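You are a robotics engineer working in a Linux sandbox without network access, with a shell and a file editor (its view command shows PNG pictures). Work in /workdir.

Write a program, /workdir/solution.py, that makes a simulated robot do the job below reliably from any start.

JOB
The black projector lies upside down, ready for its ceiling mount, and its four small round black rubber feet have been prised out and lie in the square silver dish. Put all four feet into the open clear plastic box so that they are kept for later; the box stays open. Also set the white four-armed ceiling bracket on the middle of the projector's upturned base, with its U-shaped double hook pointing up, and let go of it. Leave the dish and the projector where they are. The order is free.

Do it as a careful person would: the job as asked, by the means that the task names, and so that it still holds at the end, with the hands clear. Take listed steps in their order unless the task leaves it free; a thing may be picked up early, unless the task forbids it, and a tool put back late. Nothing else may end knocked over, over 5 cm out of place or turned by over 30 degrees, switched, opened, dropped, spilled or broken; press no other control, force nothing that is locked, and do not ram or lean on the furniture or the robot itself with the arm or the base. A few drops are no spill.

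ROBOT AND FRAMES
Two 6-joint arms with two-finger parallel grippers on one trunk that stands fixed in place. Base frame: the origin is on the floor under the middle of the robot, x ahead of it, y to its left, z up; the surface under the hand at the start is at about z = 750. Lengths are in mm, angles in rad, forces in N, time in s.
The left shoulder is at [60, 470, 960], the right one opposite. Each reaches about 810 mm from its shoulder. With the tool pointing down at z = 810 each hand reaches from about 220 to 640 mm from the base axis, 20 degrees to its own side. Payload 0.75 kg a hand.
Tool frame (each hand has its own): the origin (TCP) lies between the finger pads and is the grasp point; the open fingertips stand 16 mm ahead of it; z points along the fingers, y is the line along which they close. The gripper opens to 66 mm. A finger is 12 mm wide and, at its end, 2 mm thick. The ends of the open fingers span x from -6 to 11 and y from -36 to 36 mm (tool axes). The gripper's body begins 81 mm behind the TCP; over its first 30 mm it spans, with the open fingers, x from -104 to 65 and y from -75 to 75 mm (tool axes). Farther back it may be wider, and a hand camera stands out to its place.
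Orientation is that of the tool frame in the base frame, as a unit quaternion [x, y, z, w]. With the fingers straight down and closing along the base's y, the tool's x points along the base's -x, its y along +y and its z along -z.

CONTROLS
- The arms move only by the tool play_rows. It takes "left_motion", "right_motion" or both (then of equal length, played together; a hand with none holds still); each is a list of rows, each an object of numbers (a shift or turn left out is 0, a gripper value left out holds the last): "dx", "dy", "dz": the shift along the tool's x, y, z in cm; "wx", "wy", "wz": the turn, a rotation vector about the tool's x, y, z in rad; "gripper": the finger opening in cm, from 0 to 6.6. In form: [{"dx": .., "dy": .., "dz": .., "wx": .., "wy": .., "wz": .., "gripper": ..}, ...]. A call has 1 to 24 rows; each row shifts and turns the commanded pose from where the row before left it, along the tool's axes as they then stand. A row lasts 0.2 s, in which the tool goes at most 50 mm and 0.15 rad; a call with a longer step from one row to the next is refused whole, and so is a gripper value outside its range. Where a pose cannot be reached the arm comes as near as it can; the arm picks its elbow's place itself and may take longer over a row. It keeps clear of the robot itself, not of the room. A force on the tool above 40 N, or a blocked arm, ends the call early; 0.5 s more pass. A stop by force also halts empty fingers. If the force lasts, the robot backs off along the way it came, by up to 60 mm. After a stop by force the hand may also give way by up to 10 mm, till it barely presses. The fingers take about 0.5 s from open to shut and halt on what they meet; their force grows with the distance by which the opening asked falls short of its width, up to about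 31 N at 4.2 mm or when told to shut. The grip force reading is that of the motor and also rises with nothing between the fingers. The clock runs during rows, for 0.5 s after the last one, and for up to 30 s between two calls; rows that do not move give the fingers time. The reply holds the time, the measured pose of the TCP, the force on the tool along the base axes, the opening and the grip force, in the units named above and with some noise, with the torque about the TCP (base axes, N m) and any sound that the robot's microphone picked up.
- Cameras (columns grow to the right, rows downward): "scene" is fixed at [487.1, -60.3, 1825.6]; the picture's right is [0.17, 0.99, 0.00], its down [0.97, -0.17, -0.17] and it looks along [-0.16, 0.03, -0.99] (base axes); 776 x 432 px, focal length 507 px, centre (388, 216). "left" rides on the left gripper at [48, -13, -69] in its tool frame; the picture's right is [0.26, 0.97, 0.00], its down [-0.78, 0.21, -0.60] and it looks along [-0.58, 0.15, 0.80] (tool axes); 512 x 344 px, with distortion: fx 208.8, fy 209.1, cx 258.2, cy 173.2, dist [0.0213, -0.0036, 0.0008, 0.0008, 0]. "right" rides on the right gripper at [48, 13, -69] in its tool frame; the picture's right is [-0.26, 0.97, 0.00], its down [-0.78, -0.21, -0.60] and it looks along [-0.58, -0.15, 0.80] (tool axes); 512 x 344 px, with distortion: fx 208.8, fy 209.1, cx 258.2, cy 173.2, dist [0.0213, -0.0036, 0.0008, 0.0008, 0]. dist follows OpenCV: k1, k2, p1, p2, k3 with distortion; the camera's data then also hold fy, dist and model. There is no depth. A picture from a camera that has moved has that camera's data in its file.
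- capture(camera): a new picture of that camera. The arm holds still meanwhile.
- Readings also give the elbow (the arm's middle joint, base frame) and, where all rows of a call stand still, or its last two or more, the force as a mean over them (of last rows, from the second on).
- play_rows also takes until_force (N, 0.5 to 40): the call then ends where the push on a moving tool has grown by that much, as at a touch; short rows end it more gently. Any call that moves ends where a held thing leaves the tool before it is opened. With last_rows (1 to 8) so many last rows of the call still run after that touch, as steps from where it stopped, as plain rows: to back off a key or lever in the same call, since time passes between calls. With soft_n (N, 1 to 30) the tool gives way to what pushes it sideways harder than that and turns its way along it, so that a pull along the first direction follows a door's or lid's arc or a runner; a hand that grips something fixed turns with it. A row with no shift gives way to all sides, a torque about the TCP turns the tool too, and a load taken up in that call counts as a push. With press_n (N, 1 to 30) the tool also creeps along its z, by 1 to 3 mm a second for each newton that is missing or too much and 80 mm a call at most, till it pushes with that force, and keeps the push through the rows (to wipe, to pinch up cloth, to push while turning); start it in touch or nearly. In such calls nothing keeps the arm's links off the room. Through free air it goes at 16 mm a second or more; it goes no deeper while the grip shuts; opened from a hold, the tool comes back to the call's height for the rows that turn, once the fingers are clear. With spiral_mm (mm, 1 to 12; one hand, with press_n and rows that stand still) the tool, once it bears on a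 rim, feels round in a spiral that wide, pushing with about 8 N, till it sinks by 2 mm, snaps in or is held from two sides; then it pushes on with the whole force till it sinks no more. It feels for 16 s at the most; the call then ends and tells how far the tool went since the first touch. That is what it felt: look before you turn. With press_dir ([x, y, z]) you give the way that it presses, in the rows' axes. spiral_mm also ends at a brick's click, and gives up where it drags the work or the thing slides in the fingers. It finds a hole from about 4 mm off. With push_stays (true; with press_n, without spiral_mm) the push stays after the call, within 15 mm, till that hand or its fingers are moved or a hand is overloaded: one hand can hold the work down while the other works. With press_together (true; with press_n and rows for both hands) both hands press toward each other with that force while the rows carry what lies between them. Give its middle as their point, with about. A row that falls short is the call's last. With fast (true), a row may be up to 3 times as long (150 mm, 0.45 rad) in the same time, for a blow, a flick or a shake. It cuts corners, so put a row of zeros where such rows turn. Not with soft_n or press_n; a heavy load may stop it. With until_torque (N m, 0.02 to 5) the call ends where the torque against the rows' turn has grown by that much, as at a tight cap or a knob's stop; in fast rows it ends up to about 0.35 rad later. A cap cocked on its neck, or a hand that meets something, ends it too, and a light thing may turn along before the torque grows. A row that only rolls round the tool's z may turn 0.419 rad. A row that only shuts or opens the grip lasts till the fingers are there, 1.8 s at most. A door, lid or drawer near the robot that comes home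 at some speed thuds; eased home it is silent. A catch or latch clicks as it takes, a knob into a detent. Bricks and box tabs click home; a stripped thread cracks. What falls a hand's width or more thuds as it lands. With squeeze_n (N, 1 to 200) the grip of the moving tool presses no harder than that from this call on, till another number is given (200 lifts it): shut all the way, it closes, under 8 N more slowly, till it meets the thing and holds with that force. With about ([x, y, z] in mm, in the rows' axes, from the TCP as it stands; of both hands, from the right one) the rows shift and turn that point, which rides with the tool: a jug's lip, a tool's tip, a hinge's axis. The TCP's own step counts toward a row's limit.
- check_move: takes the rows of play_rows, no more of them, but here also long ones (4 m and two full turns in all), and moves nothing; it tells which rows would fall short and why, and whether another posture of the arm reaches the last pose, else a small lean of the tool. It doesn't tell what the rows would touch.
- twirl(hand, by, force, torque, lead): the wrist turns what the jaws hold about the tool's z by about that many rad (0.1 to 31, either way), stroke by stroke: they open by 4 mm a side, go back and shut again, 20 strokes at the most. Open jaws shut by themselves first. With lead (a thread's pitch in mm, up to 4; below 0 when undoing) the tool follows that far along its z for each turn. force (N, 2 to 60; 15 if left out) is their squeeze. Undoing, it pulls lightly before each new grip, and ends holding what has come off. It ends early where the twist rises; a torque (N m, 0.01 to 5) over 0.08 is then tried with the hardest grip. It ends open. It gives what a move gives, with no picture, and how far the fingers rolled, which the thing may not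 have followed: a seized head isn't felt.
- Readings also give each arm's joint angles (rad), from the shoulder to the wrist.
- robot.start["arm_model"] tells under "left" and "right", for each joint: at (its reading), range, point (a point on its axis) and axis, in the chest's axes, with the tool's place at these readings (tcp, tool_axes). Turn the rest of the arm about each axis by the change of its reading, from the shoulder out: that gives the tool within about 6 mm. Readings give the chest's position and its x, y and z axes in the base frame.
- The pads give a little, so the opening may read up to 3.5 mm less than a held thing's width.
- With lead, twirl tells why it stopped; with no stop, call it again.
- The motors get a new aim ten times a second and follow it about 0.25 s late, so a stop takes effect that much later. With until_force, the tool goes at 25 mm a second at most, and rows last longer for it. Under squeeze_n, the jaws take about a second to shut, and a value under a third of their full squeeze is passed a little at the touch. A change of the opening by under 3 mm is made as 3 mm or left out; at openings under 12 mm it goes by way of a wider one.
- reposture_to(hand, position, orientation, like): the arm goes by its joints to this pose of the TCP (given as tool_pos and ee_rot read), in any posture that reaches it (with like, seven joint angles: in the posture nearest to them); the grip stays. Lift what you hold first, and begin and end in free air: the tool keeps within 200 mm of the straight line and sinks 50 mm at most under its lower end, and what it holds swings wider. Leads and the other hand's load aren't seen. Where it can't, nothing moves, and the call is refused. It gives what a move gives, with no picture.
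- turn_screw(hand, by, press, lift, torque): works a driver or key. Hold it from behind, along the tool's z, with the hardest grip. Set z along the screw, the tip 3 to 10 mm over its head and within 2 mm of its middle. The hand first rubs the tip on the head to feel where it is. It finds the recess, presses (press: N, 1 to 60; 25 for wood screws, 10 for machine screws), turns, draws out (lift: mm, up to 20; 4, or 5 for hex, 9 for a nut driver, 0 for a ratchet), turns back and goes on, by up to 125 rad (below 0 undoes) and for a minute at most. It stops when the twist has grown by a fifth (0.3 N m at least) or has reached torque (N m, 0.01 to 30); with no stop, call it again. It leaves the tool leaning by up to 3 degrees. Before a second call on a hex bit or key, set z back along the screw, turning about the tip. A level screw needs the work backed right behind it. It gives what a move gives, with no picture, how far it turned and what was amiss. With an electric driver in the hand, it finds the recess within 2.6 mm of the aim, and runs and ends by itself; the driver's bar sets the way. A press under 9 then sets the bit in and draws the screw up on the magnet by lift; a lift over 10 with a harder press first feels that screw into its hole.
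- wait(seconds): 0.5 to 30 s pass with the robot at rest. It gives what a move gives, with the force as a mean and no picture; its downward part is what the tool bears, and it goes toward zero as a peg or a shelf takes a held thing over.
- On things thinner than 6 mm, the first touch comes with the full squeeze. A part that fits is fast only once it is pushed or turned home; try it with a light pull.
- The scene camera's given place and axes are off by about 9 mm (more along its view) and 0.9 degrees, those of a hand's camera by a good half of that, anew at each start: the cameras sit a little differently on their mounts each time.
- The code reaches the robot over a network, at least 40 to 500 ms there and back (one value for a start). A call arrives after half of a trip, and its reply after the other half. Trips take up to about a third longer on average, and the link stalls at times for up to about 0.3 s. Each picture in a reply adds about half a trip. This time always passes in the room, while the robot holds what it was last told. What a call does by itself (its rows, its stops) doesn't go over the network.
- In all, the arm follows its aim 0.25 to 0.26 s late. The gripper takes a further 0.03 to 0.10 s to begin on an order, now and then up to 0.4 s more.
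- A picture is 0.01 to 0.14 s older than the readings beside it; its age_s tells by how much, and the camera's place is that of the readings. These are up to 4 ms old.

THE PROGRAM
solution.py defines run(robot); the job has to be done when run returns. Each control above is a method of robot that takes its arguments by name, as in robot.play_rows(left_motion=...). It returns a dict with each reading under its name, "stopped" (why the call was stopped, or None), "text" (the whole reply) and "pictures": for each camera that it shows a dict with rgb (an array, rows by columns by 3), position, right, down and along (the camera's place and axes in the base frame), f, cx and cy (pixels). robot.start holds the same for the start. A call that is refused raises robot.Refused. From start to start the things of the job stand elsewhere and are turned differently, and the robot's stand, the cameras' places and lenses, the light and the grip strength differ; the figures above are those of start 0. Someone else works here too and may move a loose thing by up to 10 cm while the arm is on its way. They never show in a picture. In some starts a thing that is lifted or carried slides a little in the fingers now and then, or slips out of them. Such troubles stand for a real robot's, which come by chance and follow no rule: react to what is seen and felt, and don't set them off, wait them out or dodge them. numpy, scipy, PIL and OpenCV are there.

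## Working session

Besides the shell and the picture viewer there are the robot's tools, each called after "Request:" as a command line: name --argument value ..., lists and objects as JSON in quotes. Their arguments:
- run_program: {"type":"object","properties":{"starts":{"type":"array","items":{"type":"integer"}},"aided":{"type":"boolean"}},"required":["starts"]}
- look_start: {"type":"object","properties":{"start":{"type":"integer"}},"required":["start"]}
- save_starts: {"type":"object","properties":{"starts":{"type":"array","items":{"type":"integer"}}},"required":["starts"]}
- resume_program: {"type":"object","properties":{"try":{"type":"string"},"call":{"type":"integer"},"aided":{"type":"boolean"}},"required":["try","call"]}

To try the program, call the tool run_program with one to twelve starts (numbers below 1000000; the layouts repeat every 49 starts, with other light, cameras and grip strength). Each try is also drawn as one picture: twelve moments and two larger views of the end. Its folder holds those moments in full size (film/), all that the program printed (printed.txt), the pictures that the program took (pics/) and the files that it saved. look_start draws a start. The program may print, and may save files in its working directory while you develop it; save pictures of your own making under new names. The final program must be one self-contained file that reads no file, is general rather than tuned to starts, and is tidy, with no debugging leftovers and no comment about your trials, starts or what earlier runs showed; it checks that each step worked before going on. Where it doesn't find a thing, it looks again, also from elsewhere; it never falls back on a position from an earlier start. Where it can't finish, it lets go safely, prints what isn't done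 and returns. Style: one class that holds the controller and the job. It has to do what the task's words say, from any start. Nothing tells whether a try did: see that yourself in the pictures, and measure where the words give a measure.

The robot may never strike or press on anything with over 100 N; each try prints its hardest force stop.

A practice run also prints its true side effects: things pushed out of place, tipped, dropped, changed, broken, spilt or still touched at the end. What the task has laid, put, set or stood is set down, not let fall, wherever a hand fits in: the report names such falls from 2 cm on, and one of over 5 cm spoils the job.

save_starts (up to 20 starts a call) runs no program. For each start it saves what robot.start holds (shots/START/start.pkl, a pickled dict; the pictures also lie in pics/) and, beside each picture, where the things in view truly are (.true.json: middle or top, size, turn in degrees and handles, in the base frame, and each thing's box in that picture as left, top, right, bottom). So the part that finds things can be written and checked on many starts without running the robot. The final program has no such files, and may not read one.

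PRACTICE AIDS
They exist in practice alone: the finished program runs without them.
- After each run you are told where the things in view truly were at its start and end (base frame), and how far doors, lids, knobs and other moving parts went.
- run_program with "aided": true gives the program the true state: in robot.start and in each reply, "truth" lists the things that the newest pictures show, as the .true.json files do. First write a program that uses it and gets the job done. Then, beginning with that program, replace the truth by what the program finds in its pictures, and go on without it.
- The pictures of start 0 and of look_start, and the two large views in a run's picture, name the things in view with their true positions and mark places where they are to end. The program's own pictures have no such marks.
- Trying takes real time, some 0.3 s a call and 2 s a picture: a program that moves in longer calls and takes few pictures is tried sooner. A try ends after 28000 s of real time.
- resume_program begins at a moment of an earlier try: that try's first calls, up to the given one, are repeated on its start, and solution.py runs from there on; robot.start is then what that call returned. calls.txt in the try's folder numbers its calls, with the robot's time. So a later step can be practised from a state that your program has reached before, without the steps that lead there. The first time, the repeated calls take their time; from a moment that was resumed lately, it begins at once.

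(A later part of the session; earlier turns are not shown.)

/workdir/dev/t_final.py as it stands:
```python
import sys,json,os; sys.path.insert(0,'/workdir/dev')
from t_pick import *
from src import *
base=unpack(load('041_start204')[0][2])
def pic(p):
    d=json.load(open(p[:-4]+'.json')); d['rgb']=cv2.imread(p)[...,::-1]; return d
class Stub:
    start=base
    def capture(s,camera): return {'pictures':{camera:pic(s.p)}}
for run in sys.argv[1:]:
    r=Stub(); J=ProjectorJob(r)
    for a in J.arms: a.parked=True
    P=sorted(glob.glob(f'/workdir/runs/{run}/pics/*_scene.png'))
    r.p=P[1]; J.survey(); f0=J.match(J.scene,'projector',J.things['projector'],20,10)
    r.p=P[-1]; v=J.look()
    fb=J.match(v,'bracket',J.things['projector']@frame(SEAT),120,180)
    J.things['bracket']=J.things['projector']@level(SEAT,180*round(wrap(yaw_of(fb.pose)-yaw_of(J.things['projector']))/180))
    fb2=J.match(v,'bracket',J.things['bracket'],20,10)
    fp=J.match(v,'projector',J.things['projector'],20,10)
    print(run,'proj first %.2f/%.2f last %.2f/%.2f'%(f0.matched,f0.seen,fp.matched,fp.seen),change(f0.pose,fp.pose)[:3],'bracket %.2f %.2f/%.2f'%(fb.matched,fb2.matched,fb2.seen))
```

View /workdir/runs/045_start41/film.png

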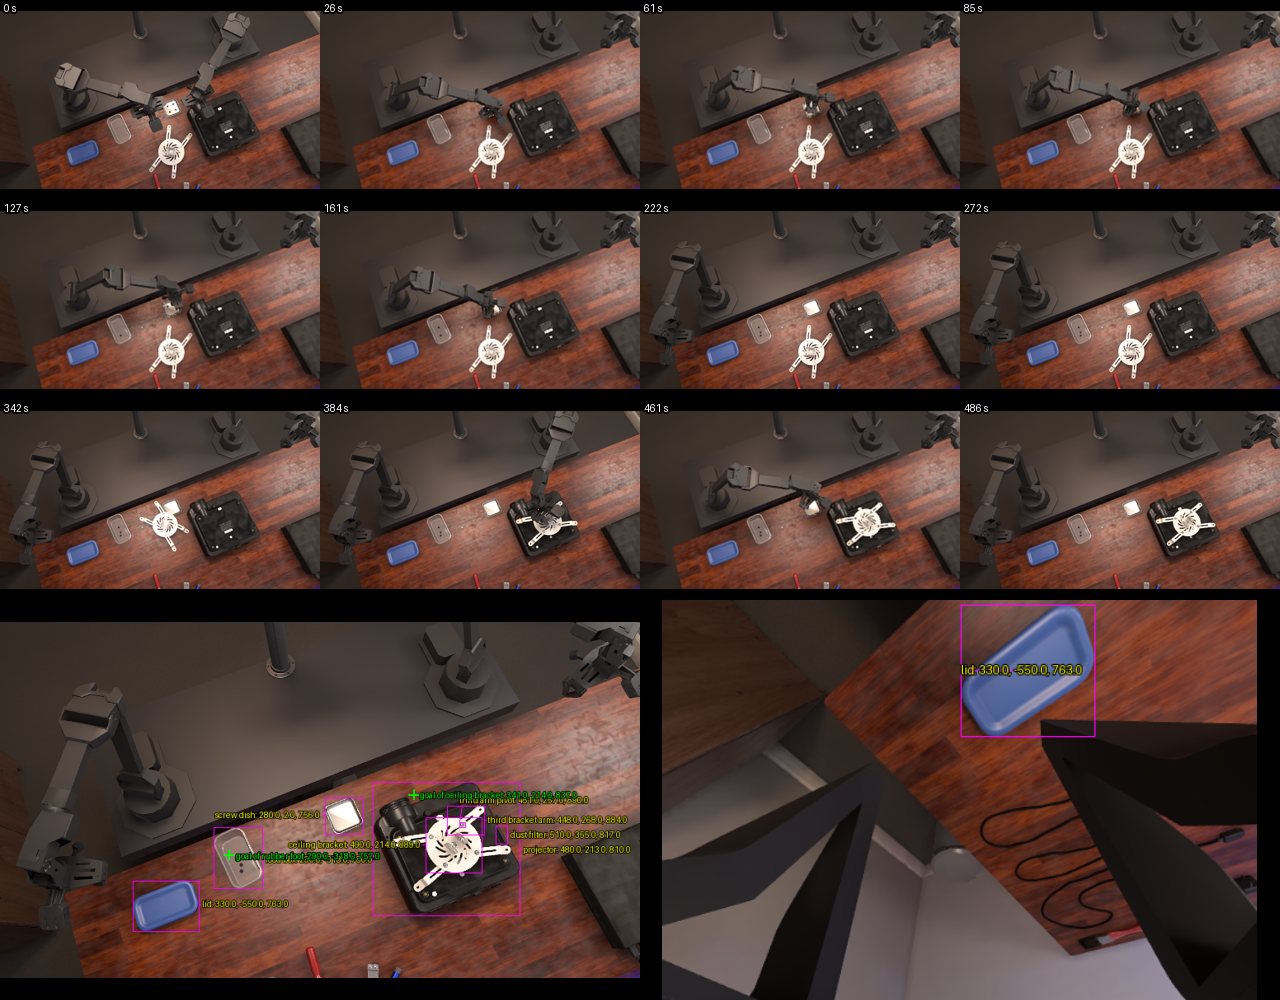

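View /workdir/runs/045_start44/film.png

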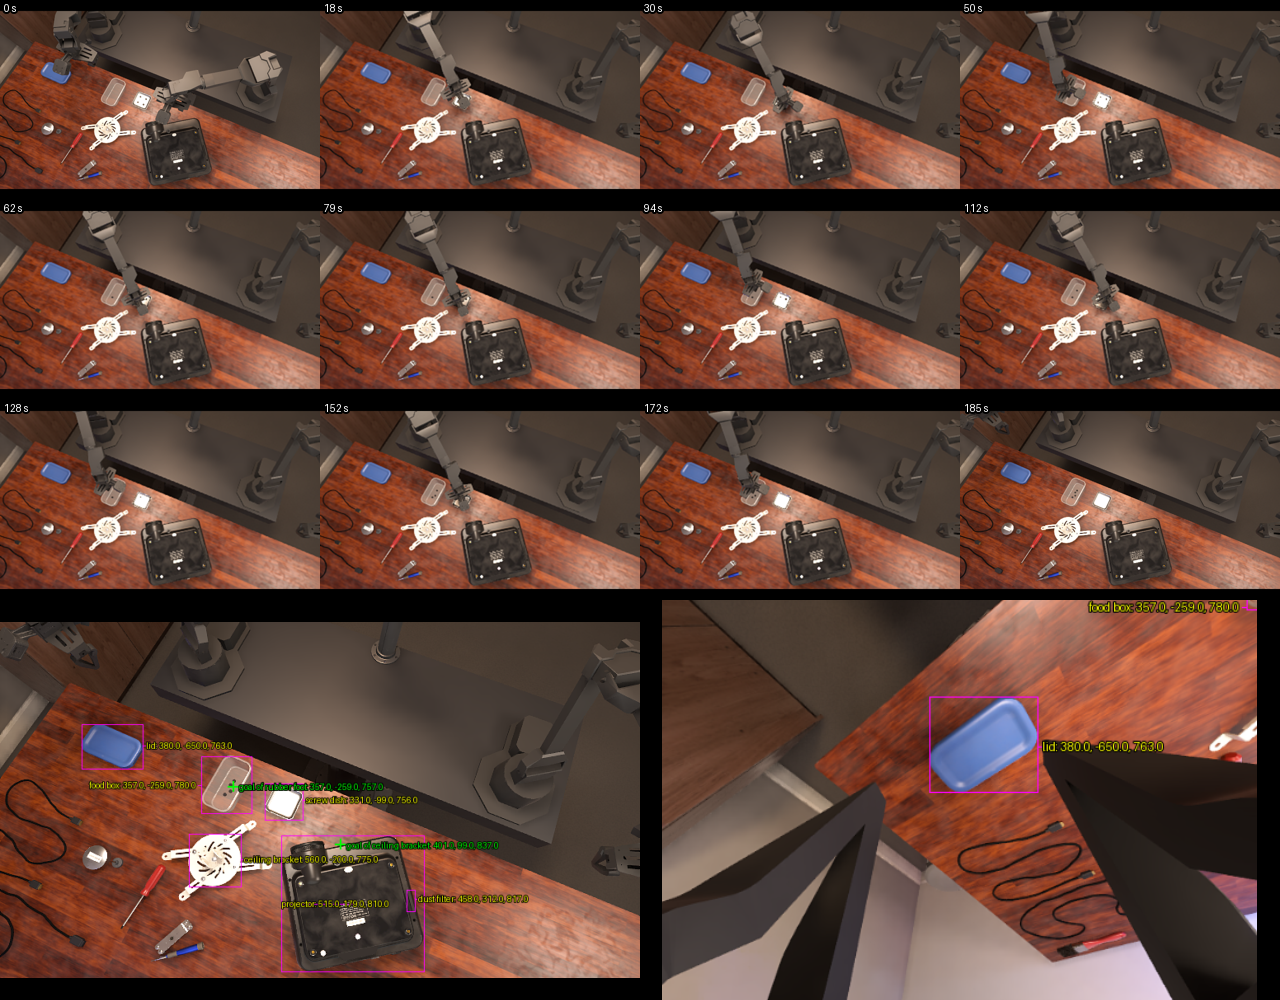

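```bash
cd /workdir && sed -n 200,470p src.py
```

```text
        ends, pivot = [], np.array([0, 0, -0.4 * HAND if self.holds_bracket(arm) else -HAND])
        for pose in (start, end):
            point, yaw = apply(pose, pivot), yaw_of(pose @ DOWN)
            heading = self.heading(arm, point)
            ends.append([heading, np.hypot(*(point - arm.shoulder)[:2]), point[2] - arm.shoulder[2],
                         wrap(yaw - heading), *change(level(point, yaw), pose @ DOWN)[3:]])
        steps = np.linspace(*ends, count)
        return (level(arm.shoulder, steps[:, 0]) @ level(steps[:, [1, 1, 2]] * [1, 0, 1], steps[:, 3])
                @ frame(turn=steps[:, 4:]) @ DOWN @ frame(-pivot))

    # ------------------------------------------------------------------ motion

    def sync(self, arm, joints):
        """Commands the arm to joint angles near its own, so that the pose on which the rows build is known."""
        arm.command = np.clip(joints, *LIMITS)
        pose = self.forward(arm, arm.command)
        with suppress(self.robot.Refused):
            self.reading = self.robot.reposture_to(
                hand=arm.name, position=pose[:3, 3].tolist(), like=list(self.reading[arm.name + "_joint angles"]),
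                orientation=Rotation.from_matrix(pose[:3, :3]).as_quat().tolist())
            if not self.reading["stopped"]:
                return
        arm.command = self.joints(arm)

    def play(self, arm, rows):
        """Plays rows; raises InterruptedError if they are cut short."""
        arm.parked = False
        for first in range(0, len(rows), 24):
            try:
                self.reading = self.robot.play_rows(**{arm.name + "_motion": rows[first:first + 24]})
                trouble = self.reading["stopped"] or next((key for key in self.reading if "out of reach" in key), None)
            except self.robot.Refused as refusal:
                trouble = repr(refusal)
            if trouble:
                arm.command = None
                raise InterruptedError(trouble)

    def rows_along(self, arm, commands, speed):
        """Rows that lead evenly through a series of joint commands; a heavily loaded shoulder turns slowly."""
        poses = self.forward(arm, commands)
        steps = np.array([change(a, b) for a, b in zip(poses, poses[1:])])
        shares = np.maximum(np.linalg.norm(steps[:, :3], axis=1), 330 * np.linalg.norm(steps[:, 3:], axis=1)) / speed
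        if self.holds_bracket(arm):
            shoulder_speed = np.interp(self.lever(arm, poses[1:]), (880, 1000), (0.06, 0.012))
            shares = np.maximum(shares, np.abs(np.diff(commands[:, 1])) / shoulder_speed)
        along = np.r_[0, np.cumsum(shares + 1e-6)]
        stops = np.linspace(0, along[-1], int(along[-1]) + 2)
        poses = self.forward(arm, np.stack([np.interp(stops, along, joint) for joint in commands.T], 1))
        return [dict(zip(("dx", "dy", "dz", "wx", "wy", "wz"), (change(a, b) / [10, 10, 10, 1, 1, 1]).tolist()))
                for a, b in zip(poses, poses[1:])]

    def move(self, arm, *goals, speed=36.0, opening=None, free=True):
        """Moves through the goals. Each joint is led by the lag of its friction, which is refined in free air."""
        if arm.command is None:
            self.sync(arm, self.joints(arm))
        poses = np.vstack([self.path(arm, a, b) for a, b in zip((self.tool(arm),) + goals, goals)])
        loaded = int(self.holds_bracket(arm))
        angles = np.clip(np.unwrap(self.inverse(arm, poses, loaded), axis=0) - self.errors[arm.index], *LIMITS)
        forward, commands = np.full(6, 0.5), [arm.command]
        for before, after, reach in zip(angles, angles[1:], self.reach(arm, poses)):
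            lag = LAG + LAG_PER_REACH[loaded] * reach + arm.extra_lag[loaded]
            forward = np.clip(forward + (after - before) / 0.003, 0, 1)
            commands.append(after + lag[0] * (1 - forward) + lag[1] * forward)
        arm.command = angles[-1] + lag.mean(0)
        rows = self.rows_along(arm, np.array(commands), speed) + [{"dx": 0.0}] * 2
        rows += self.rows_along(arm, np.array([commands[-1], arm.command]), 36.0)
        if opening is not None:
            rows[0]["gripper"] = opening / 10
        self.play(arm, rows)
        if free:
            self.refine_lag(arm, angles[-1] - self.joints(arm), forward, loaded)

    @staticmethod
    def refine_lag(arm, short, forward, loaded):
        """Learns from how far the joints fell short. More than friction explains means that the command is lost."""
        extra = arm.extra_lag[loaded]
        if not loaded and np.abs(short + extra).max() > 0.04:
            arm.command, arm.extra_lag = None, np.zeros_like(arm.extra_lag)
        else:
            gain = 0.15 + 0.35 * np.array([1 - forward, forward])
            arm.extra_lag[loaded] = np.clip(extra + gain * np.clip(short, -0.02, 0.02), -0.04, 0.04)

    def settle(self, arm, goal, within):
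        """Repeats a short move till the hand is at the goal; raises InterruptedError if it does not get near."""
        for _ in range(5):
            if self.miss(arm, goal) < within:
                return
            self.move(arm, goal, speed=15.0)
        if self.miss(arm, goal) > 3 * within:
            raise InterruptedError("the hand does not get to its place")

    def miss(self, arm, goal):
        reachable = self.forward(arm, self.inverse(arm, goal, self.holds_bracket(arm)))
        step = change(reachable @ frame(TIP), self.tool(arm) @ frame(TIP))
        return np.linalg.norm(np.r_[goal[:3, :3] @ step[:3] * [1, 1, 0.4], 50 * step[3:]])

    def travel(self, arm, goal, opening=None):
        """Goes to the goal over whatever stands between."""
        self.move(arm, *self.overpass(arm, goal, self.hand_points(WIDE), BLOCKS), goal, opening=opening)

    def lift(self, arm, height):
        self.move(arm, raised(self.tool(arm), height), speed=20.0)

    def height_over(self, arm, goal):
        return self.tool(arm)[2, 3] - goal[2, 3]

    def lower(self, arm, goal):
        """Goes down to the goal in stages; raises InterruptedError if something is in the way."""
        height = self.height_over(arm, goal)
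        for above in np.linspace(height, 0, 2 + int(abs(height) / 25))[1:]:
            self.move(arm, raised(goal, above), speed=10.0, free=False)
            if self.height_over(arm, goal) > above + 8 or self.miss(arm, raised(goal, above)) > 9:
                raise InterruptedError("something is in the way below the hand")

    def touch_down(self, arm, goal, start, give, steps=2):
        """Takes at least `steps` steps down from `start` above the goal, till the shoulder is held back by `give` rad.

        Gives the goal at the least height that the hand reached.
        """
        give *= self.reach(arm, goal)
        lowest = self.height_over(arm, goal)
        for step, above in enumerate(np.arange(start, -8 - give, -0.5 * give), 1):
            if lowest > above:
                self.move(arm, raised(goal, above), speed=10.0, free=False)
                lowest = min(lowest, self.height_over(arm, goal))
            if step >= steps and above < lowest - give:
                break
        return raised(goal, lowest)

    def grip(self, arm, opening):
        self.play(arm, [{"gripper": opening / 10}, {"dx": 0.0}])
        return self.opening(arm)

    def park(self, arm):
        if not arm.parked:
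            rest = self.hand_pose(arm.shoulder + [200, 140 * arm.side, 90], 20 * arm.side)
            start = self.tool(arm)
            self.move(arm, raised(start, max(0, TABLE + 190 - start[2, 3])), rest)
            arm.parked = True

    def holds_foot(self, arm):
        return arm.taken_at is not None and 1.5 < self.opening(arm) < 13

    def holds_bracket(self, arm):
        return arm.taken_at is not None and 28 < self.opening(arm) < 50

    def carried(self, arm, name="bracket"):
        """The pose in the tool frame of a thing that has come along since the grip."""
        return np.linalg.inv(arm.taken_at) @ self.things[name]

    def let_go(self, arm):
        arm.taken_at = None
        self.grip(arm, WIDE if self.opening(arm) > NARROW + 3 else NARROW - 4)
        self.lift(arm, 75)

    def free_hand(self, arm):
        """Puts what the hand holds back where it was taken, or else straight down, lets go and draws the hand up."""
        with suppress(InterruptedError):
            if arm.taken_at is not None and np.linalg.norm((self.tool(arm) - arm.taken_at)[:2, 3]) > 25:
                if self.holds_bracket(arm):
                    self.carry_over(arm, arm.taken_at)
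                elif self.holds_foot(arm):
                    self.travel(arm, raised(arm.taken_at, 25))
            if self.holds_foot(arm):
                self.lower(arm, raised(arm.taken_at, 2))
        for _ in range(3):
            with suppress(InterruptedError):
                if self.holds_bracket(arm):
                    height = (self.tool(arm) @ self.carried(arm))[2, 3] - TABLE
                    self.touch_down(arm, raised(self.tool(arm), -height), height - 5, 0.016)
                self.let_go(arm)
                return

    def attempt(self, step, *args):
        """Does a step and gives its result; where a motion is cut short, frees the hands and gives None."""
        try:
            return step(*args)
        except InterruptedError as trouble:
            print(f"{step.__name__} was cut short: {trouble}")
            for arm in self.arms:
                if not arm.parked:
                    self.free_hand(arm)
            return None

    # ------------------------------------------------------------------ room to move

    def outside(self, name, points, block=0):
        """How far the points lie outside a block of a thing, seen from above."""
        if name not in self.things:
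            return np.full(np.shape(points)[:-1], np.inf)
        x, y, length, width, radius, _ = BLOCKS[name][block]
        local = apply(np.linalg.inv(self.things[name]), points)[..., :2]
        over = np.abs(local - [x, y]) - [length / 2 - radius, width / 2 - radius]
        return np.linalg.norm(np.maximum(over, 0), axis=-1) + np.minimum(over.max(-1), 0) - radius

    def blocks(self, names):
        """The name, number and top of each block of the named things."""
        return [(name, k, self.things[name][2, 3] + block[5])
                for name in names if name in self.things for k, block in enumerate(BLOCKS[name])]

    def within(self, name, point):
        return self.outside(name, point) < 0

    def gap(self, points, names):
        """The distance of the points from the named things."""
        gaps = [np.maximum(self.outside(name, points, k), points[..., 2] - top) for name, k, top in self.blocks(names)]
        return np.min(gaps + [np.full(points.shape[:-1], np.inf)], 0)

    def overpass(self, arm, goal, points, names):
        """The hand's pose and its goal, both raised so that points that ride with it pass over the named things."""
        poses = self.path(arm, self.tool(arm), goal)
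        swept = apply(poses, points)
        tops = [np.where(self.outside(name, swept, k) < 30, top, TABLE) for name, k, top in self.blocks(names)]
        height = (np.max(tops, 0, initial=TABLE + 25) + 30 + poses[:, 2:3, 3] - swept[..., 2]).max()
        return [raised(pose, max(0, height - pose[2, 3])) for pose in (poses[0], goal)]

    @staticmethod
    def hand_points(opening):
        """Points round the gripper, its camera and its fingers; the last one lies between the fingertips."""
        rings = [((-20, 20), opening / 2 + 28, -40), ((-8, 14), opening / 2 + 11, -5), ((65,), 35, -56),
                 ((-104, -70), 30, -81), ((-35, 35), 75, -81), ((65,), 35, -111), ((-35, 35), 75, -111),
                 ((-40, 40), 40, -160)]
        return [(x, side * y, z) for xs, y, z in rings for x in xs for side in (-1, 0, 1)] + [TIP]

    def crowding(self, poses, opening, names):
        """0 where the hand has room beside the named things, more as it nears them, infinite where it hits."""
        return self.shortfall((self.gap(apply(poses, self.hand_points(opening)[:-1]), names).min(-1) - 3) / 20)

    def best_pose(self, arm, poses, cost, opening, names):
        """The cheapest pose that the arm can take without hitting the named things, or None."""
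        cost = cost + self.strain(arm, poses) + 2 * self.crowding(poses, opening, names)
        return poses[cost.argmin()] if np.isfinite(cost.min()) else None

    # ------------------------------------------------------------------ pictures

    @staticmethod
    def given_pose(picture):
        u, _, v = np.linalg.svd(np.array([picture["right"], picture["down"], picture["along"]], float).T)
        pose = frame(picture["position"])
        pose[:3, :3] = u @ v
        return pose

    def look(self, arm=None):
        """A new picture from a hand's camera, or from the scene camera."""
        camera = arm.name if arm else "scene"
        picture = self.robot.capture(camera=camera)["pictures"][camera]
        red, green, blue = cv2.split(cv2.GaussianBlur(np.asarray(picture["rgb"], np.float32), (0, 0), 0.6))
        view = SimpleNamespace(
            arm=arm, index=arm.index if arm else 2, given=self.given_pose(picture),
            focal=np.array([picture["f"], picture.get("fy", picture["f"])]), centre=(picture["cx"], picture["cy"]),
            dist=picture.get("dist", np.zeros(5)), light=np.maximum(red, blue), pale=green - 0.45 * red,
            redness=(red - green) / (red + 20), clear=np.ones(red.shape, np.uint8))
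        if arm:
            view.joints = self.inverse(arm, view.given @ np.linalg.inv(arm.given_mount))
            if self.opening(arm) > WIDE - 1 and arm.mount_share < 0.85:
                self.find_mount(view)
            self.hide_fingers(view)
        view.clear[cv2.dilate(np.uint8(blue > 1.3 * red + 25), np.ones((9, 9))) > 0] = 0
        view.pose = self.camera_pose(view, self.errors[view.index])
        if not arm:
            self.hide_arms(view)
        return view

    def camera_pose(self, view, error):
        if view.arm:
            return self.forward(view.arm, view.joints + error) @ view.arm.mount
        return view.given @ frame(error[:3], error[3:])

    @staticmethod
    def project(view, points):
        local = (points - view.pose[:3, 3]) @ view.pose[:3, :3]
```

```bash
cd /workdir && grep -n "def \|# ---" src.py | sed -n 45,140p
```

```text
355:    def free_hand(self, arm):
373:    def attempt(self, step, *args):
384:    # ------------------------------------------------------------------ room to move
386:    def outside(self, name, points, block=0):
395:    def blocks(self, names):
400:    def within(self, name, point):
403:    def gap(self, points, names):
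408:    def overpass(self, arm, goal, points, names):
417:    def hand_points(opening):
424:    def crowding(self, poses, opening, names):
428:    def best_pose(self, arm, poses, cost, opening, names):
433:    # ------------------------------------------------------------------ pictures
436:    def given_pose(picture):
442:    def look(self, arm=None):
463:    def camera_pose(self, view, error):
469:    def project(view, points):
478:    def sample(image, pixels, mode="nearest"):
482:    def cast(view, points, height):
488:    def ground(centre, half, step):
492:    def overhead(self, view, image, ground):
497:    def edges_in(self, view, pose, points, tangents):
502:    def fit_edges(self, view, image, points, tangents, pose, spread, bloom=0.0):
504:        def moved(by):
528:    def find_mount(self, view):
554:    def hide_fingers(self, view):
565:    def hide_arms(self, view):
571:    # ------------------------------------------------------------------ finding things
574:    def outline(length, width, radius, pose, wall=0.0, spacing=5.0):
586:    def build_models(self):
609:    def silhouette(view, model, pose):
616:    def search(self, view, image, model, guess, reach, swing):
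635:    def sensitivity(self, view, pose):
643:    def match(self, view, name, guess, reach, swing=180):
656:    def slot(self, name):
660:    def learn(self, view, name, fit, height):
686:    def observe(self, view, name, around=None):
710:    def survey(self):
717:    def find(self, *names):
729:    def look_at(self, arm, point, sight, yaw, opening=None):
743:    def inspect(self, arm, name, sight, yaw, opening=None):
755:    def peaks(spots, score, least):
761:    def black_spots(self, view, ground, step):
777:    def pale_spots(self, view, ground, step):
790:    def feet_in(self, view, centre, reach):
806:    # ------------------------------------------------------------------ the feet
808:    def nearest_arm(self, *points):
811:    def in_box(self, foot):
814:    def foot_grasp(self, arm, foot):
830:    def pick_foot(self, arm, foot):
850:    def look_closely(self, arm, foot):
865:    def cornered(self, foot):
868:    def draw_out(self, arm, foot):
886:    def pinch(self, arm, grasp):
902:    def turned(self, arm, height, turn):
907:    def lift_foot(self, arm):
914:    def peel(self, arm, push):
924:    def box_yaw(self, arm):
929:    def free_spot(self, view):
936:    def put_foot(self, arm):
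957:    def count_feet(self, arm):
968:    def loose_feet(self, view, centre, reach):
974:    def feet_to_fetch(self):
991:    def stow_foot(self):
1006:    # ------------------------------------------------------------------ the bracket
1008:    def bare_wood(self, ground):
1024:    def standing_risk(self, places):
1043:    def holding_cost(self, arm, poses):
1049:    def plan_carry(self, under_way=None):
1090:    def take_bracket(self, leg):
1116:    def carry_over(self, arm, goal):
1123:    def carry_bracket(self, leg):
1147:    def bracket_seated(self):
1153:    def move_bracket(self):
1168:    # ------------------------------------------------------------------ the job
1170:    def repeat(self, step, times, *args):
1175:    def run(self):
1194:def run(robot):
```

```bash
cd /workdir && sed -n 1004,1195p src.py
```

```text
        return True

    # ------------------------------------------------------------------ the bracket

    def bare_wood(self, ground):
        """Where the scene picture shows the table with nothing on it but the things of the job, and its near edge."""
        redness, seen = self.overhead(self.scene, self.scene.redness, ground)
        grey = np.median(redness[self.within("projector", ground)])
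        wood = np.median(redness[seen & (redness > grey + 0.15)])
        share = cv2.medianBlur((redness - grey) / (wood - grey), 3)
        bare = np.uint8(seen & (share > 0.35) & (share < 1.6))
        edge = (bare.mean(1) > 0.3).argmax()
        bare[:edge + 2] = 1
        covered = apply(self.things["bracket"], self.models["bracket"].edges[:, :3])
        bare[cKDTree(self.cast(self.scene, covered, TABLE)).query(ground)[0] < 18] = 1
        for name, k, top in self.blocks(BLOCKS):
            for height in (TABLE, top):
                bare[self.outside(name, self.cast(self.scene, ground, height), k) < 14] = 1
        return bare, ground[edge, 0, 0]

    def standing_risk(self, places):
        """How risky it is to stand the bracket on the table at each of these poses; it may straddle the dish."""
        step, half, rim = 4.0, 125, 10.5
        bare, table_edge = self.bare_wood(self.ground(MIDDLE, half, step))
        room = step * cv2.distanceTransform(bare, cv2.DIST_L2, 5)
        arms = np.vstack([ARM_HOLES + along * unit(ARM_HOLES - ARM_ROOTS) for along in (1, -12, -24, -42)])
        disc = self.outline(121, 121, 60.5, frame(), spacing=30)[:, :2]
        risk = np.zeros(len(places))
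        for part, over_dish in ((arms[:-4], 8.0), (np.vstack([arms[-4:], disc]), 0.7)):
            open_ = np.isfinite(risk)
            points = apply(places[open_], np.pad(part, ((0, 0), (0, 1))))
            clearance = np.minimum(self.gap(points, ("box", "projector")) - rim - 5,
                                   points[..., 0] - max(table_edge, TRUNK_FRONT + 30)).min(1)
            unknown = self.sample(room, (points - MIDDLE)[..., 1::-1] / step + half).min(1) - rim
            beside_dish = 2 * self.shortfall((self.outside("dish", points).min(1) - rim - 1) / 20)
            risk[open_] += (3 * self.shortfall(clearance / 25) + 4 * self.shortfall(np.maximum(unknown, 0) / 26)
                            + np.minimum(beside_dish, over_dish))
        return risk

    def holding_cost(self, arm, poses):
        cost = self.strain(arm, poses)
        able = np.isfinite(cost)
        cost[able] += 3 * self.crowding(poses[able], WIDE, ("box", "projector"))
        return cost

    def plan_carry(self, under_way=None):
        """The first leg of the cheapest way to the projector, which may pass the bracket on by way of the table.

        A leg has an arm, a hold (the hand's pose in the bracket's frame), the place to which the bracket is slid before
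        it is lifted, and its goal. A leg under way keeps its arm and hold. Gives None where there is no way.
        """
        x, y, yaw = combinations(np.arange(240, 640, 9), np.arange(-200, 201, 9), np.arange(0, 360, 6))
        rests = level(np.stack([x, y, 0 * x + TABLE], 1), yaw)
        reaches = np.array([self.reach(arm, rests) for arm in self.arms])
        rests = rests[(reaches.min(0) < 670) & (reaches.max(0) < 730)]
        risk = self.standing_risk(rests)
        askew, flip = combinations([0, -4, 4, -8, 8], [0, 180])
        ends = np.vstack([self.things["projector"] @ level(SEAT, askew + flip), rests[np.isfinite(risk)]])
        turning = 1 - ends[:, :3, 0] @ self.things["bracket"][:3, 0]
        risk = np.r_[np.abs(askew) / 4, risk[np.isfinite(risk)]] + turning / 20

        lengths = np.arange(0, 161, 10)
        shifts = apply(level((0, 0, 0), np.arange(0, 360, 20)), np.outer(lengths, [1, 0, 0]))
        slid = frame(shifts.reshape(-1, 3)) @ self.things["bracket"]
        sliding = self.standing_risk(slid).reshape(shifts.shape[:2]) + 1 + lengths / 80
        sliding = np.maximum.accumulate(np.where(lengths > 0, sliding, 0), axis=1).ravel()

        legs = []
        for arm in self.arms:
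            for yaw, lean in zip(*combinations([HOOK_YAW, HOOK_YAW + 180], np.arange(0, 56, 5))):
                hold = self.hand_pose(HOOK_GRIP, yaw, lean, grip=TIP - [0, 0, 10])
                holding, lifting = self.holding_cost(arm, ends @ hold), self.lifting_strain(arm, ends @ hold)
                here = self.holding_cost(arm, slid @ hold)
                starting = sliding + np.maximum(here[0], here) + self.lifting_strain(arm, slid @ hold)
                legs.append(SimpleNamespace(
                    number=len(legs), arm=arm, hold=hold, slid=slid[starting.argmin()], starting=starting.min(),
                    taking=1.3 * (holding + lifting), ending=holding + lifting / 3 + risk + 2 + (lean / 46) ** 8))
        remaining = np.where(np.arange(len(ends)) < len(askew), 0, np.inf)
        for _ in range(2):
            remaining = np.min([remaining] + [leg.taking + (leg.ending + remaining).min() for leg in legs], 0)
        for leg in legs:
            leg.goal = ends[(leg.ending + remaining).argmin()]
            leg.cost = (leg.ending + remaining).min() + (0 if under_way else leg.starting)
        best = legs[under_way.number] if under_way else min(legs, key=lambda leg: leg.cost)
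        return best if np.isfinite(best.cost) else None

    def take_bracket(self, leg):
        """Grips the bracket across both plates of its hook, if it is still where the plan had it, and slides it."""
        arm, planned = leg.arm, self.things["bracket"]
        if not self.inspect(arm, "bracket", (-60, 0, 150), yaw_of(planned @ leg.hold @ DOWN), WIDE):
            return False
        grasp = self.things["bracket"] @ leg.hold
        if (np.linalg.norm(change(planned, self.things["bracket"]) * [1, 1, 1, 0, 0, 200]) > 40
                or self.best_pose(arm, grasp[None], 0, WIDE, ("box", "projector")) is None):
            return False
        self.travel(arm, raised(grasp, 50))
        self.settle(arm, raised(grasp, 50), 3.0)
        fit = self.match(self.look(), "bracket", self.things["bracket"], 120, 45)
        if fit.matched > 0.3 and np.linalg.norm(change(self.things["bracket"], fit.pose)[:2]) > 12:
            return False
        self.lower(arm, grasp)
        self.settle(arm, grasp, 2.0)
        slide = frame((leg.slid - planned)[:3, 3])
        if abs(self.grip(arm, 0) - HOOK_WIDTH) > 4:
            self.let_go(arm)
            return False
        if slide[:3, 3].any():
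            self.move(arm, slide @ grasp, speed=4.0, free=False)
            self.things["bracket"] = frame((self.tool(arm) - grasp)[:3, 3] * [1, 1, 0]) @ self.things["bracket"]
        arm.taken_at = self.tool(arm)
        return self.holds_bracket(arm)

    def carry_over(self, arm, goal):
        """Lifts the held bracket and carries it over what stands between, till it hangs a little above its goal."""
        points = [*self.hand_points(WIDE), *apply(self.carried(arm), self.models["bracket"].edges[::3, :3])]
        for pose in self.overpass(arm, goal, points, ("box", "projector")):
            self.move(arm, pose, speed=16.0)
            self.settle(arm, pose, 4.0)

    def carry_bracket(self, leg):
        """Carries the held bracket along a leg, lines it up under the scene camera and sets it down."""
        arm, carried = leg.arm, self.carried(leg.arm)
        for _ in range(3):
            self.carry_over(arm, leg.goal @ leg.hold)
            view, before = self.look(), dict(self.things)
            if not any([self.observe(view, name) and np.linalg.norm(change(before[name], self.things[name])[:2]) > 15
                        for name in ("projector", "box", "dish")]):
                break
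            leg = self.plan_carry(leg)
            if leg is None:
                raise InterruptedError("there is no place left for the bracket")
        self.lower(arm, raised(leg.goal @ leg.hold, 25))
        hanging = self.tool(arm) @ carried
        fit = self.match(self.look(), "bracket", hanging, 30, 15)
        if fit.matched > 0.25:
            carried = np.linalg.inv(self.tool(arm)) @ level((*fit.pose[:2, 3], hanging[2, 3]), yaw_of(fit.pose))
        goal = leg.goal @ np.linalg.inv(carried)
        self.settle(arm, raised(goal, 18), 2.5)
        self.touch_down(arm, goal, 2, 0.016)
        self.things["bracket"] = leg.goal
        self.doubt[self.slot("bracket"), self.slot("bracket")] += [1e4, 1e4, 1]
        self.let_go(arm)

    def bracket_seated(self):
        if "projector" not in self.things or "bracket" not in self.things:
            return False
        off = change(self.things["projector"] @ frame(SEAT), self.things["bracket"])
        return np.linalg.norm(off[:3]) < 9 and abs(wrap(np.degrees(off[5]), 180)) < 11

    def move_bracket(self):
        """Moves the bracket one leg nearer to its seat; tells whether there is no leg left to do."""
        needed = ["bracket"] if self.bracket_seated() else ["bracket", "projector"]
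        if not self.find(*needed):
            return True
        self.seated = self.bracket_seated()
        leg = None if self.seated else self.plan_carry()
        if leg and self.take_bracket(leg):
            try:
                self.carry_bracket(leg)
            except InterruptedError:
                leg.arm.caution *= 3
                raise
        return leg is None

    # ------------------------------------------------------------------ the job

    def repeat(self, step, times, *args):
        for _ in range(times):
            if self.attempt(step, *args):
                break

    def run(self):
        for arm in self.arms:
            self.sync(arm, self.inverse(arm, self.tool(arm), bent=True))
        self.repeat(self.find, 3, *BLOCKS)
        can_stow = "dish" in self.things and "box" in self.things
        if can_stow:
            self.repeat(self.stow_foot, 4 * FEET)
        self.repeat(self.move_bracket, 12)
        if can_stow and self.feet_in_box < FEET:
            self.tried_spots.clear()
            self.repeat(self.stow_foot, 2 * FEET)
        for arm in self.arms:
            self.attempt(self.park, arm)
        if self.feet_in_box < FEET:
            print(f"Not done: only {self.feet_in_box} of {FEET} rubber feet were seen in the box.")
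        if not self.seated:
            print("Not done: the bracket was not seen on the middle of the projector.")


def run(robot):
    ProjectorJob(robot).run()
```

```bash
cd /workdir && sed -n 686,1004p src.py
```

```text
    def observe(self, view, name, around=None):
        """Looks for a thing in a picture, first where it was, and notes where it is; tells whether it was seen."""
        guesses = [(self.things[name], reach) for reach in (20, 140)] if name in self.things else []
        if around is not None:
            guesses.append((frame(around), 250 if view.arm else 560))
            if name == "bracket" and "projector" in self.things:
                guesses.append((self.things["projector"] @ frame(SEAT), 120))
        rivals = {"dish", "box", "projector"} - {name} if name in FLOORS else ()
        # Even in full view the projector loses its outline where it overhangs the table.
        best, share = None, 0.45 if name == "projector" and around is not None else 0.6
        for guess, reach in guesses:
            near = reach < 50
            fit = self.match(view, name, guess, reach, 10 if near else 180)
            needed = max(0.25 if near else 0.35, share * fit.seen)
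            if fit.matched < needed or any(self.within(rival, fit.pose[:3, 3]) for rival in rivals):
                continue
            if best is None or fit.matched > best[0].matched + 0.05:
                best = fit, guess[2, 3]
                if fit.matched > max(0.4, 0.8 * fit.seen):
                    break
        if best:
            self.learn(view, name, *best)
        return best is not None

    def survey(self):
        """Clears the view and finds the things with the scene camera; gives the names of those it saw."""
        for arm in self.arms:
            self.park(arm)
        self.scene = self.look()
        return [name for name in ("projector", "box", "dish", "bracket") if self.observe(self.scene, name, MIDDLE)]

    def find(self, *names):
        """Finds the things with the scene camera, or else with the hands' cameras; tells whether all were seen."""
        missing = set(names) - set(self.survey())
        if missing:
            missing -= set(self.survey())
        for place in MIDDLE + np.outer([-100, -300, 100, 300], [0, 1, 0]):
            if missing:
                arm = self.nearest_arm(place)
                view = self.look_at(arm, place, (-120, 0, 230), self.heading(arm, place), WIDE)
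                missing = {name for name in missing if not (view and self.observe(view, name, place))}
        return not missing

    def look_at(self, arm, point, sight, yaw, opening=None):
        """A picture with `point` at the place `sight` of the tool frame and the hand turned near to yaw, or None."""
        for other in self.arms:
            if other is not arm:
                self.park(other)
        turns, leans = combinations(np.arange(-180, 180, 15), np.arange(0, 41, 5))
        poses = self.hand_pose(point, yaw + turns, leans, self.heading(arm, point), sight)
        cost = np.abs(turns) / 60 + leans / 20
        pose = self.best_pose(arm, poses, cost, opening or self.opening(arm), self.things)
        if pose is None:
            return None
        self.travel(arm, pose, opening)
        return self.look(arm)

    def inspect(self, arm, name, sight, yaw, opening=None):
        """Finds a thing with a hand's camera, if need be from other sides; gives the picture that shows it, or None."""
        for turn in (0, 40, -40):
            point = self.things[name][:3, 3] + [0, 0, self.models[name].top]
            view = self.look_at(arm, point, sight, yaw + turn, opening)
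            if view and arm.mount_share > 0 and self.observe(view, name):
                return view
            if turn or not self.observe(self.look(), name):
                self.survey()
        return None

    @staticmethod
    def peaks(spots, score, least):
        while score.max(initial=0) > least:
            spot = spots[score.argmax()]
            score[np.linalg.norm(spots - spot, axis=1) < 7.5] = 0
            yield spot

    def black_spots(self, view, ground, step):
        """The middles of black spots with the sharp outline of a foot; reflections have a blurred one."""
        grey, sharp = (0.2, 0.45) if view.arm else (0.3, 0.55)
        light, seen = self.overhead(view, view.light, ground)
        disc = cv2.getStructuringElement(cv2.MORPH_ELLIPSE, (int(20 / step) + 1,) * 2)
        dark = light < 0.75 * cv2.morphologyEx(light, cv2.MORPH_CLOSE, disc)
        spots = ground[seen & dark & (self.overhead(view, view.redness, ground)[0] < grey)]
        facing = np.sign((view.pose[:3, 3] - spots) @ SPOKES.T)
        rims = spots[:, None] + 5 * SPOKES - np.multiply.outer(facing, [0, 0, 1.7])
        pixels, shade = self.project(view, rims), np.log(view.light + 5)
        across = 1.5 * unit(self.project(view, rims + SPOKES) - pixels)
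        core, inner, outer = (self.sample(shade, at)
                              for at in (self.project(view, spots[:, None]), pixels - across, pixels + across))
        contrast = (outer - inner - np.abs(inner - core)) * (self.sample(view.clear, pixels, "constant") > 0.99)
        return self.peaks(spots, np.sqrt(np.maximum(contrast, 0)).mean(1), sharp)

    def pale_spots(self, view, ground, step):
        """The middles of small pale discs in a dark ring: the glued faces of feet that lie upside down."""
        shade, seen = self.overhead(view, np.log(view.light + 5), ground)
        face = cv2.erode(shade, cv2.getStructuringElement(cv2.MORPH_ELLIPSE, (int(5 / step) + 1,) * 2))
        score, border = np.zeros_like(shade), int(9 / step)
        for spoke in SPOKES[:, :2] / step:
            line = [np.roll(shade, np.int32((radius * spoke).round()), (0, 1)) for radius in (4, 4.5, 5, 5.5, 7, 9)]
            ring, outside = np.min(line[:4], 0), np.max(line[4:], 0)
            score += (np.maximum(face - ring, 0) * np.maximum(outside - ring, 0)) ** 0.25 / len(SPOKES)
        pale = (face > np.log(110)) & (self.overhead(view, view.redness, ground)[0] < 0.2)
        pale &= np.pad(seen[border:-border, border:-border], border)
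        return self.peaks(ground[pale], score[pale], 0.43)

    def feet_in(self, view, centre, reach):
        """The places of the feet that a picture shows round a point: in the dish, in the box or on bare wood."""
        step = 0.5 if view.arm else 1.0
        ground = self.ground((*centre[:2], TABLE + 5), int(reach / step), step)
        feet = []
        for spots, height in ((self.pale_spots, 5.0), (self.black_spots, 2.5)):
            for spot in spots(view, ground, step):
                floor = max([0] + [FLOORS[name] for name in FLOORS if self.within(name, spot)])
                around = self.project(view, spot + 11 * SPOKES)
                place = self.cast(view, spot, TABLE + floor + height) - [0, 0, height]
                if (floor or np.percentile(self.sample(view.redness, around), 30) > 0.15) and not (
                        -7 < self.outside("dish", place) < 0 or self.gap(place, ("projector", "bracket")) < 0
                        or any(np.linalg.norm(place - foot) < 7 for foot in feet)):
                    feet.append(place)
        return feet

    # ------------------------------------------------------------------ the feet

    def nearest_arm(self, *points):
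        return min(self.arms, key=lambda arm: max(np.linalg.norm(point - arm.shoulder) for point in points))

    def in_box(self, foot):
        return self.outside("box", foot) < -10

    def foot_grasp(self, arm, foot):
        """A pose with the fingertips low on both sides of a foot, off centre where a wall or another foot is near."""
        heading = self.heading(arm, foot)
        turns, leans, x, y = combinations(np.arange(-110, 111, 10), np.arange(0, 36, 2.5), (0, -2, 2), (0, -4, 4))
        poses = self.hand_pose(foot, heading + turns, leans, heading, TIP + np.c_[x, y, 0 * x])
        tips = apply(poses, TIP + np.transpose(combinations((-5, 0, 5), (-NARROW / 2 - 2, NARROW / 2 + 2), 0)))
        room = (self.outside("dish", tips) + 4) * (-1 if self.within("dish", foot) else 1) - 6
        for other in self.feet_seen:
            if other is not foot:
                room = np.minimum(room, np.linalg.norm(tips - other, axis=-1) - 5)
        rise = foot[2] - tips[..., 2].min(1)
        poses[:, 2, 3] += rise
        cost = (np.interp(room.min(1), (-20, 0, 3), (21, 1, 0)) + np.abs(x) / 3 + np.abs(y) / 4 + 1.3 * rise
                + np.abs(turns) / 200 + 3 * self.crowding(poses, NARROW, TALL) ** 2)
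        return self.best_pose(arm, poses, cost, NARROW, TALL)

    def pick_foot(self, arm, foot):
        """Comes down over a foot till a close look finds it under the fingers; tells whether it was then lifted."""
        for _ in range(3):
            grasp = self.foot_grasp(arm, foot)
            if grasp is None:
                return False
            above = frame(foot - apply(grasp, TIP) + [0, 0, 22]) @ grasp
            self.travel(arm, above, NARROW)
            self.settle(arm, above, 4.0)
            aimed, foot = foot, self.look_closely(arm, foot)
            if foot is None:
                return False
            if np.linalg.norm(foot - aimed) < 8:
                if self.cornered(foot):
                    self.draw_out(arm, foot)
                else:
                    self.pinch(arm, frame(foot - aimed) @ grasp)
                break
        return self.lift_foot(arm)

    def look_closely(self, arm, foot):
        """The foot nearest to where one was seen, or None. The earlier sighting stands where the foot can be hidden
        from so near: by the hand's reflection in the dish's wall, or by a tall thing beside it."""
        view = self.look(arm)
        on_dish = apply(np.linalg.inv(self.things["dish"]), foot)
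        in_dish = self.within("dish", foot) and self.observe(view, "dish")
        if in_dish:
            foot = apply(self.things["dish"], on_dish)
        feet = self.loose_feet(view, foot, 110)
        by_wall = in_dish and self.outside("dish", foot) > -16
        screened = self.gap(np.linspace(foot, view.pose[:3, 3], 20), TALL).min() < 5
        if (by_wall or screened) and all(np.linalg.norm(foot - other) > 8 for other in feet):
            return foot
        return feet[0] if feet else None

    def cornered(self, foot):
        return self.within("dish", foot) and np.abs(apply(np.linalg.inv(self.things["dish"]), foot)[:2]).min() > 29.5

    def draw_out(self, arm, foot):
        """Slides the fingertips into a corner of the dish, nips the foot that lies there and draws it inward."""
        dish = self.things["dish"]
        out = unit(dish[:3, :2] @ np.sign(apply(np.linalg.inv(dish), foot)[:2]))
        turns, leans = combinations((0, 180), np.arange(0, 21, 2.5))
        poses = self.hand_pose(foot, np.degrees(np.arctan2(out[1], out[0])) + turns, leans, self.heading(arm, foot))
        grasp = self.best_pose(arm, poses, leans / 5, NARROW, TALL)
        if grasp is not None:
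            inside = frame(-14 * out) @ grasp
            self.move(arm, raised(inside, 22), opening=SNUG)
            self.settle(arm, raised(inside, 10), 1.6)
            inside = raised(self.touch_down(arm, inside, 0.5, 0.0055, steps=3), 0.8)
            self.move(arm, inside, speed=10.0, free=False)
            self.move(arm, frame(12 * out) @ inside, speed=3.0, free=False)
            self.grip(arm, 0)
            self.move(arm, inside, speed=3.0, free=False)
            self.let_go(arm)

    def pinch(self, arm, grasp):
        """Feels for the floor and shuts the fingers there; they first narrow a little higher, not to drag the dish."""
        self.settle(arm, raised(grasp, 10), 1.6)
        floor = self.touch_down(arm, grasp, 0.5, 0.0055, steps=4)
        for above in (1.3, 2.0):
            self.move(arm, raised(floor, above), speed=10.0, free=False)
            if self.height_over(arm, floor) > 0.9:
                break
        self.grip(arm, SNUG)
        for above in np.arange(0.5, -3.5, -0.7):
            if self.height_over(arm, floor) > 0.9:
                self.move(arm, raised(floor, above), speed=10.0, free=False)
        if self.miss(arm, grasp) < 4.5:
            arm.taken_at = self.tool(arm)
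            self.grip(arm, 0)

    def turned(self, arm, height, turn):
        """The pose of the grip, raised and turned about the fingertips to the side with more room."""
        poses = raised(arm.taken_at, height) @ frame(TIP, np.outer([1, -1], turn)) @ frame(-TIP)
        return poses[(self.strain(arm, poses) + 2 * self.crowding(poses, NARROW, TALL)).argmin()]

    def lift_foot(self, arm):
        """Tells whether the foot came away at once. One that has borne the dish's weight needs a new grip."""
        for clung, push in enumerate((2, 4, 6)):
            if self.holds_foot(arm) and self.peel(arm, push):
                return not clung
        return False

    def peel(self, arm, push):
        """Tips the held foot against the dish, to which rubber can cling, and lifts it; tells whether it came alone."""
        self.move(arm, self.turned(arm, -push, (0.16, 0, 0)), speed=15.0, free=False)
        self.move(arm, raised(self.tool(arm), 12), self.turned(arm, 35, (0, 0, 0.35)), speed=20.0)
        view = self.look(arm)
        lying = self.match(view, "dish", self.things["dish"], 9, 5)
        hanging = self.match(view, "dish", self.tool(arm) @ self.carried(arm, "dish"), 9, 5)
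        share = min(0.9, max(0.5, lying.matched / (lying.seen + 0.01)))
        return self.holds_foot(arm) and hanging.matched < max(0.2, share * hanging.seen)

    def box_yaw(self, arm):
        """The hand's yaw at which its fingers open along the box."""
        heading = self.heading(arm, self.things["box"][:3, 3])
        return heading + wrap(yaw_of(self.things["box"]) + 90 - heading, 180)

    def free_spot(self, view):
        """A place on the floor of the box where no foot lies yet."""
        box = self.things["box"]
        spots = [apply(box, (x, y, FLOORS["box"])) for x, y in np.roll(BOX_SPOTS, -self.feet_in_box, 0)]
        lying = self.feet_in(view, box[:3, 3], 60)
        return max(spots, key=lambda spot: min([12] + [np.linalg.norm(spot - foot) for foot in lying]))

    def put_foot(self, arm):
        """Brings the held foot down to the floor of the box and lets go; tells whether it was held till then."""
        for _ in range(4):
            view = self.inspect(arm, "box", (-10, 0, 50), self.box_yaw(arm))
            if not view or not self.holds_foot(arm):
                return False
            spot = self.free_spot(view) + [0, 0, 59]
            leans, inward = combinations(np.arange(0, 13.0), (0, 0.3, 1))
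            spots = spot + np.outer(inward, (self.things["box"][:3, 3] - spot) * [1, 1, 0])
            poses = self.hand_pose(spots, self.box_yaw(arm), leans, self.heading(arm, spot), (0, 0, TIP[2] - 50))
            goal = self.best_pose(arm, poses, leans / 4 + 3 * inward, NARROW, ("bracket", "projector"))
            if goal is None:
                return False
            if np.linalg.norm((goal - self.tool(arm))[:2, 3]) < 50:
                self.settle(arm, raised(goal, 70), 3.0)
                self.lower(arm, goal)
                held = self.holds_foot(arm)
                self.let_go(arm)
                return held
        return False

    def count_feet(self, arm):
        """Counts the feet in the box, from more sides if some seem to be missing."""
        counts = []
        for turn in (0, 50, -50):
            view = self.inspect(arm, "box", (0, 0, 70), self.box_yaw(arm) + turn, WIDE)
            if view:
                counts.append(sum(self.in_box(foot) for foot in self.feet_in(view, self.things["box"][:3, 3], 90)))
                self.feet_in_box = max(counts)
                if self.feet_in_box >= FEET:
                    break

    def loose_feet(self, view, centre, reach):
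        """The feet outside the box that a picture shows, nearest first."""
        feet = [foot for foot in (self.feet_in(view, centre, reach) if view else []) if not self.in_box(foot)]
        self.feet_seen = sorted(feet, key=lambda foot: np.linalg.norm(foot - centre))
        return self.feet_seen

    def feet_to_fetch(self):
        """Yields feet that are not yet in the box: those in the dish, then those on the table round about."""
        arm = self.nearest_arm(self.things["dish"][:3, 3], self.things["box"][:3, 3])
        for turn in (0, -80) if self.feet_in_box < FEET else ():
            view = self.inspect(arm, "dish", (-10, 0, 100), self.heading(arm, self.things["dish"][:3, 3]) + turn, WIDE)
            yield from self.loose_feet(view, self.things["dish"][:3, 3], 60)
        self.count_feet(arm)
        if self.feet_in_box < FEET:
            self.survey()
            dish, box = (self.things[name][:3, 3] for name in ("dish", "box"))
            middle = (dish + box) / 2
            round_about = apply(level(middle, np.arange(0, 360, 60)), [(170, 0, 0)])[:, 0]
            specks = [foot for foot in self.loose_feet(self.scene, middle, 350) if not self.within("dish", foot)]
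            for place in [middle, *specks[:5], dish, box, *round_about]:
                view = self.look_at(arm, place, (-20, 0, 130), self.heading(arm, place) - 30, WIDE)
                yield from self.loose_feet(view, place, 130)

    def stow_foot(self):
        """Moves one foot into the box; tells whether there is none left to move."""
        for foot in self.feet_to_fetch():
            arm = self.nearest_arm(foot, self.things["box"][:3, 3])
            tries = sum(np.linalg.norm(foot - spot) < 6 for spot in self.tried_spots)
            if tries >= 3 or self.foot_grasp(arm, foot) is None:
                continue
            self.tried_spots.append(foot)
            if self.pick_foot(arm, foot) and self.put_foot(arm):
                self.feet_in_box += 1
            if arm.taken_at is not None:
                self.free_hand(arm)
            return False
        return True
```

```bash
cd /workdir && ls dev; cat dev/t_final2.py; cat dev/build.sh; tail -8 runs/045_start44/calls.txt; ls runs/045_start44/pics | tail -8
```

```text
base.py
build.sh
calls.py
ed.py
ends.py
fingfit.py
geo.py
h_cling.py
h_corner.py
h_drop.py
h_keep.py
h_stick.py
h_stick2.py
mkviews.py
mont.py
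pics.py
pin.sh
rec.py
see.py
src_v1.py
src_v10.py
src_v11.py
src_v2.py
src_v3.py
src_v4.py
src_v5.py
src_v6.py
src_v7.py
src_v8.py
src_v9.py
suffix.py
t_17.py
t_bundle.py
t_cling.py
t_det.py
t_dish.py
t_drag.py
t_drop.py
t_end.py
t_false.py
t_feet.py
t_feet_stat.py
t_final.py
t_final2.py
t_fric.py
t_hand.py
t_lag.py
t_mount.py
t_mount2.py
t_off.py
t_phase.py
t_pick.py
t_plan.py
t_plan2.py
t_plan3.py
t_plan4.py
t_plan5.py
t_rel.py
t_scene.py
t_scene2.py
t_slide.py
t_stop.py
t_tau.py
tab.py
td.sh
tr.sh
truth.py
import sys; sys.argv,runs=sys.argv[:1],sys.argv[1:]
sys.path.insert(0,'/workdir/dev')
from t_final import *
bad=0
for run in runs:
    r=Stub(); J=ProjectorJob(r)
    for a in J.arms: a.parked=True
    P=sorted(glob.glob(f'/workdir/runs/{run}/pics/*_scene.png'))
    r.p=P[1]; s0=J.survey(); p0=J.things['projector']
    r.p=P[-1]; v=J.look()
    fb=J.match(v,'bracket',p0@frame(SEAT),120,180)
    J.things['bracket']=p0@level(SEAT,180*round(wrap(yaw_of(fb.pose)-yaw_of(p0))/180))
    J.doubt[J.slot("bracket"), J.slot("bracket")] += [1e4, 1e4, 1]
    s1=J.survey(); off=change(J.things["projector"] @ frame(SEAT), J.things["bracket"])
    if len(s0)<4 or len(s1)<4 or not J.bracket_seated(): print(run,s0,s1,off[:3],change(p0,J.things['projector'])[:2]); bad+=1
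print(len(runs),'checked',bad,'odd')
#!/bin/sh
# dev build: src.py + recorder (+ optional hook file)
cd /workdir && cat src.py dev/suffix.py $1 > solution.py && python3 -c "import ast;ast.parse(open('solution.py').read())"
103 172.2 s play_rows
104 174.3 s play_rows
105 175.3 s play_rows
106 177.4 s play_rows
107 179.1 s play_rows
108 179.1 s capture
109 184.5 s play_rows
110 184.6 s capture
121_right.json
121_right.png
123_right.json
123_right.png
132_right.json
132_right.png
135_scene.json
135_scene.png
```

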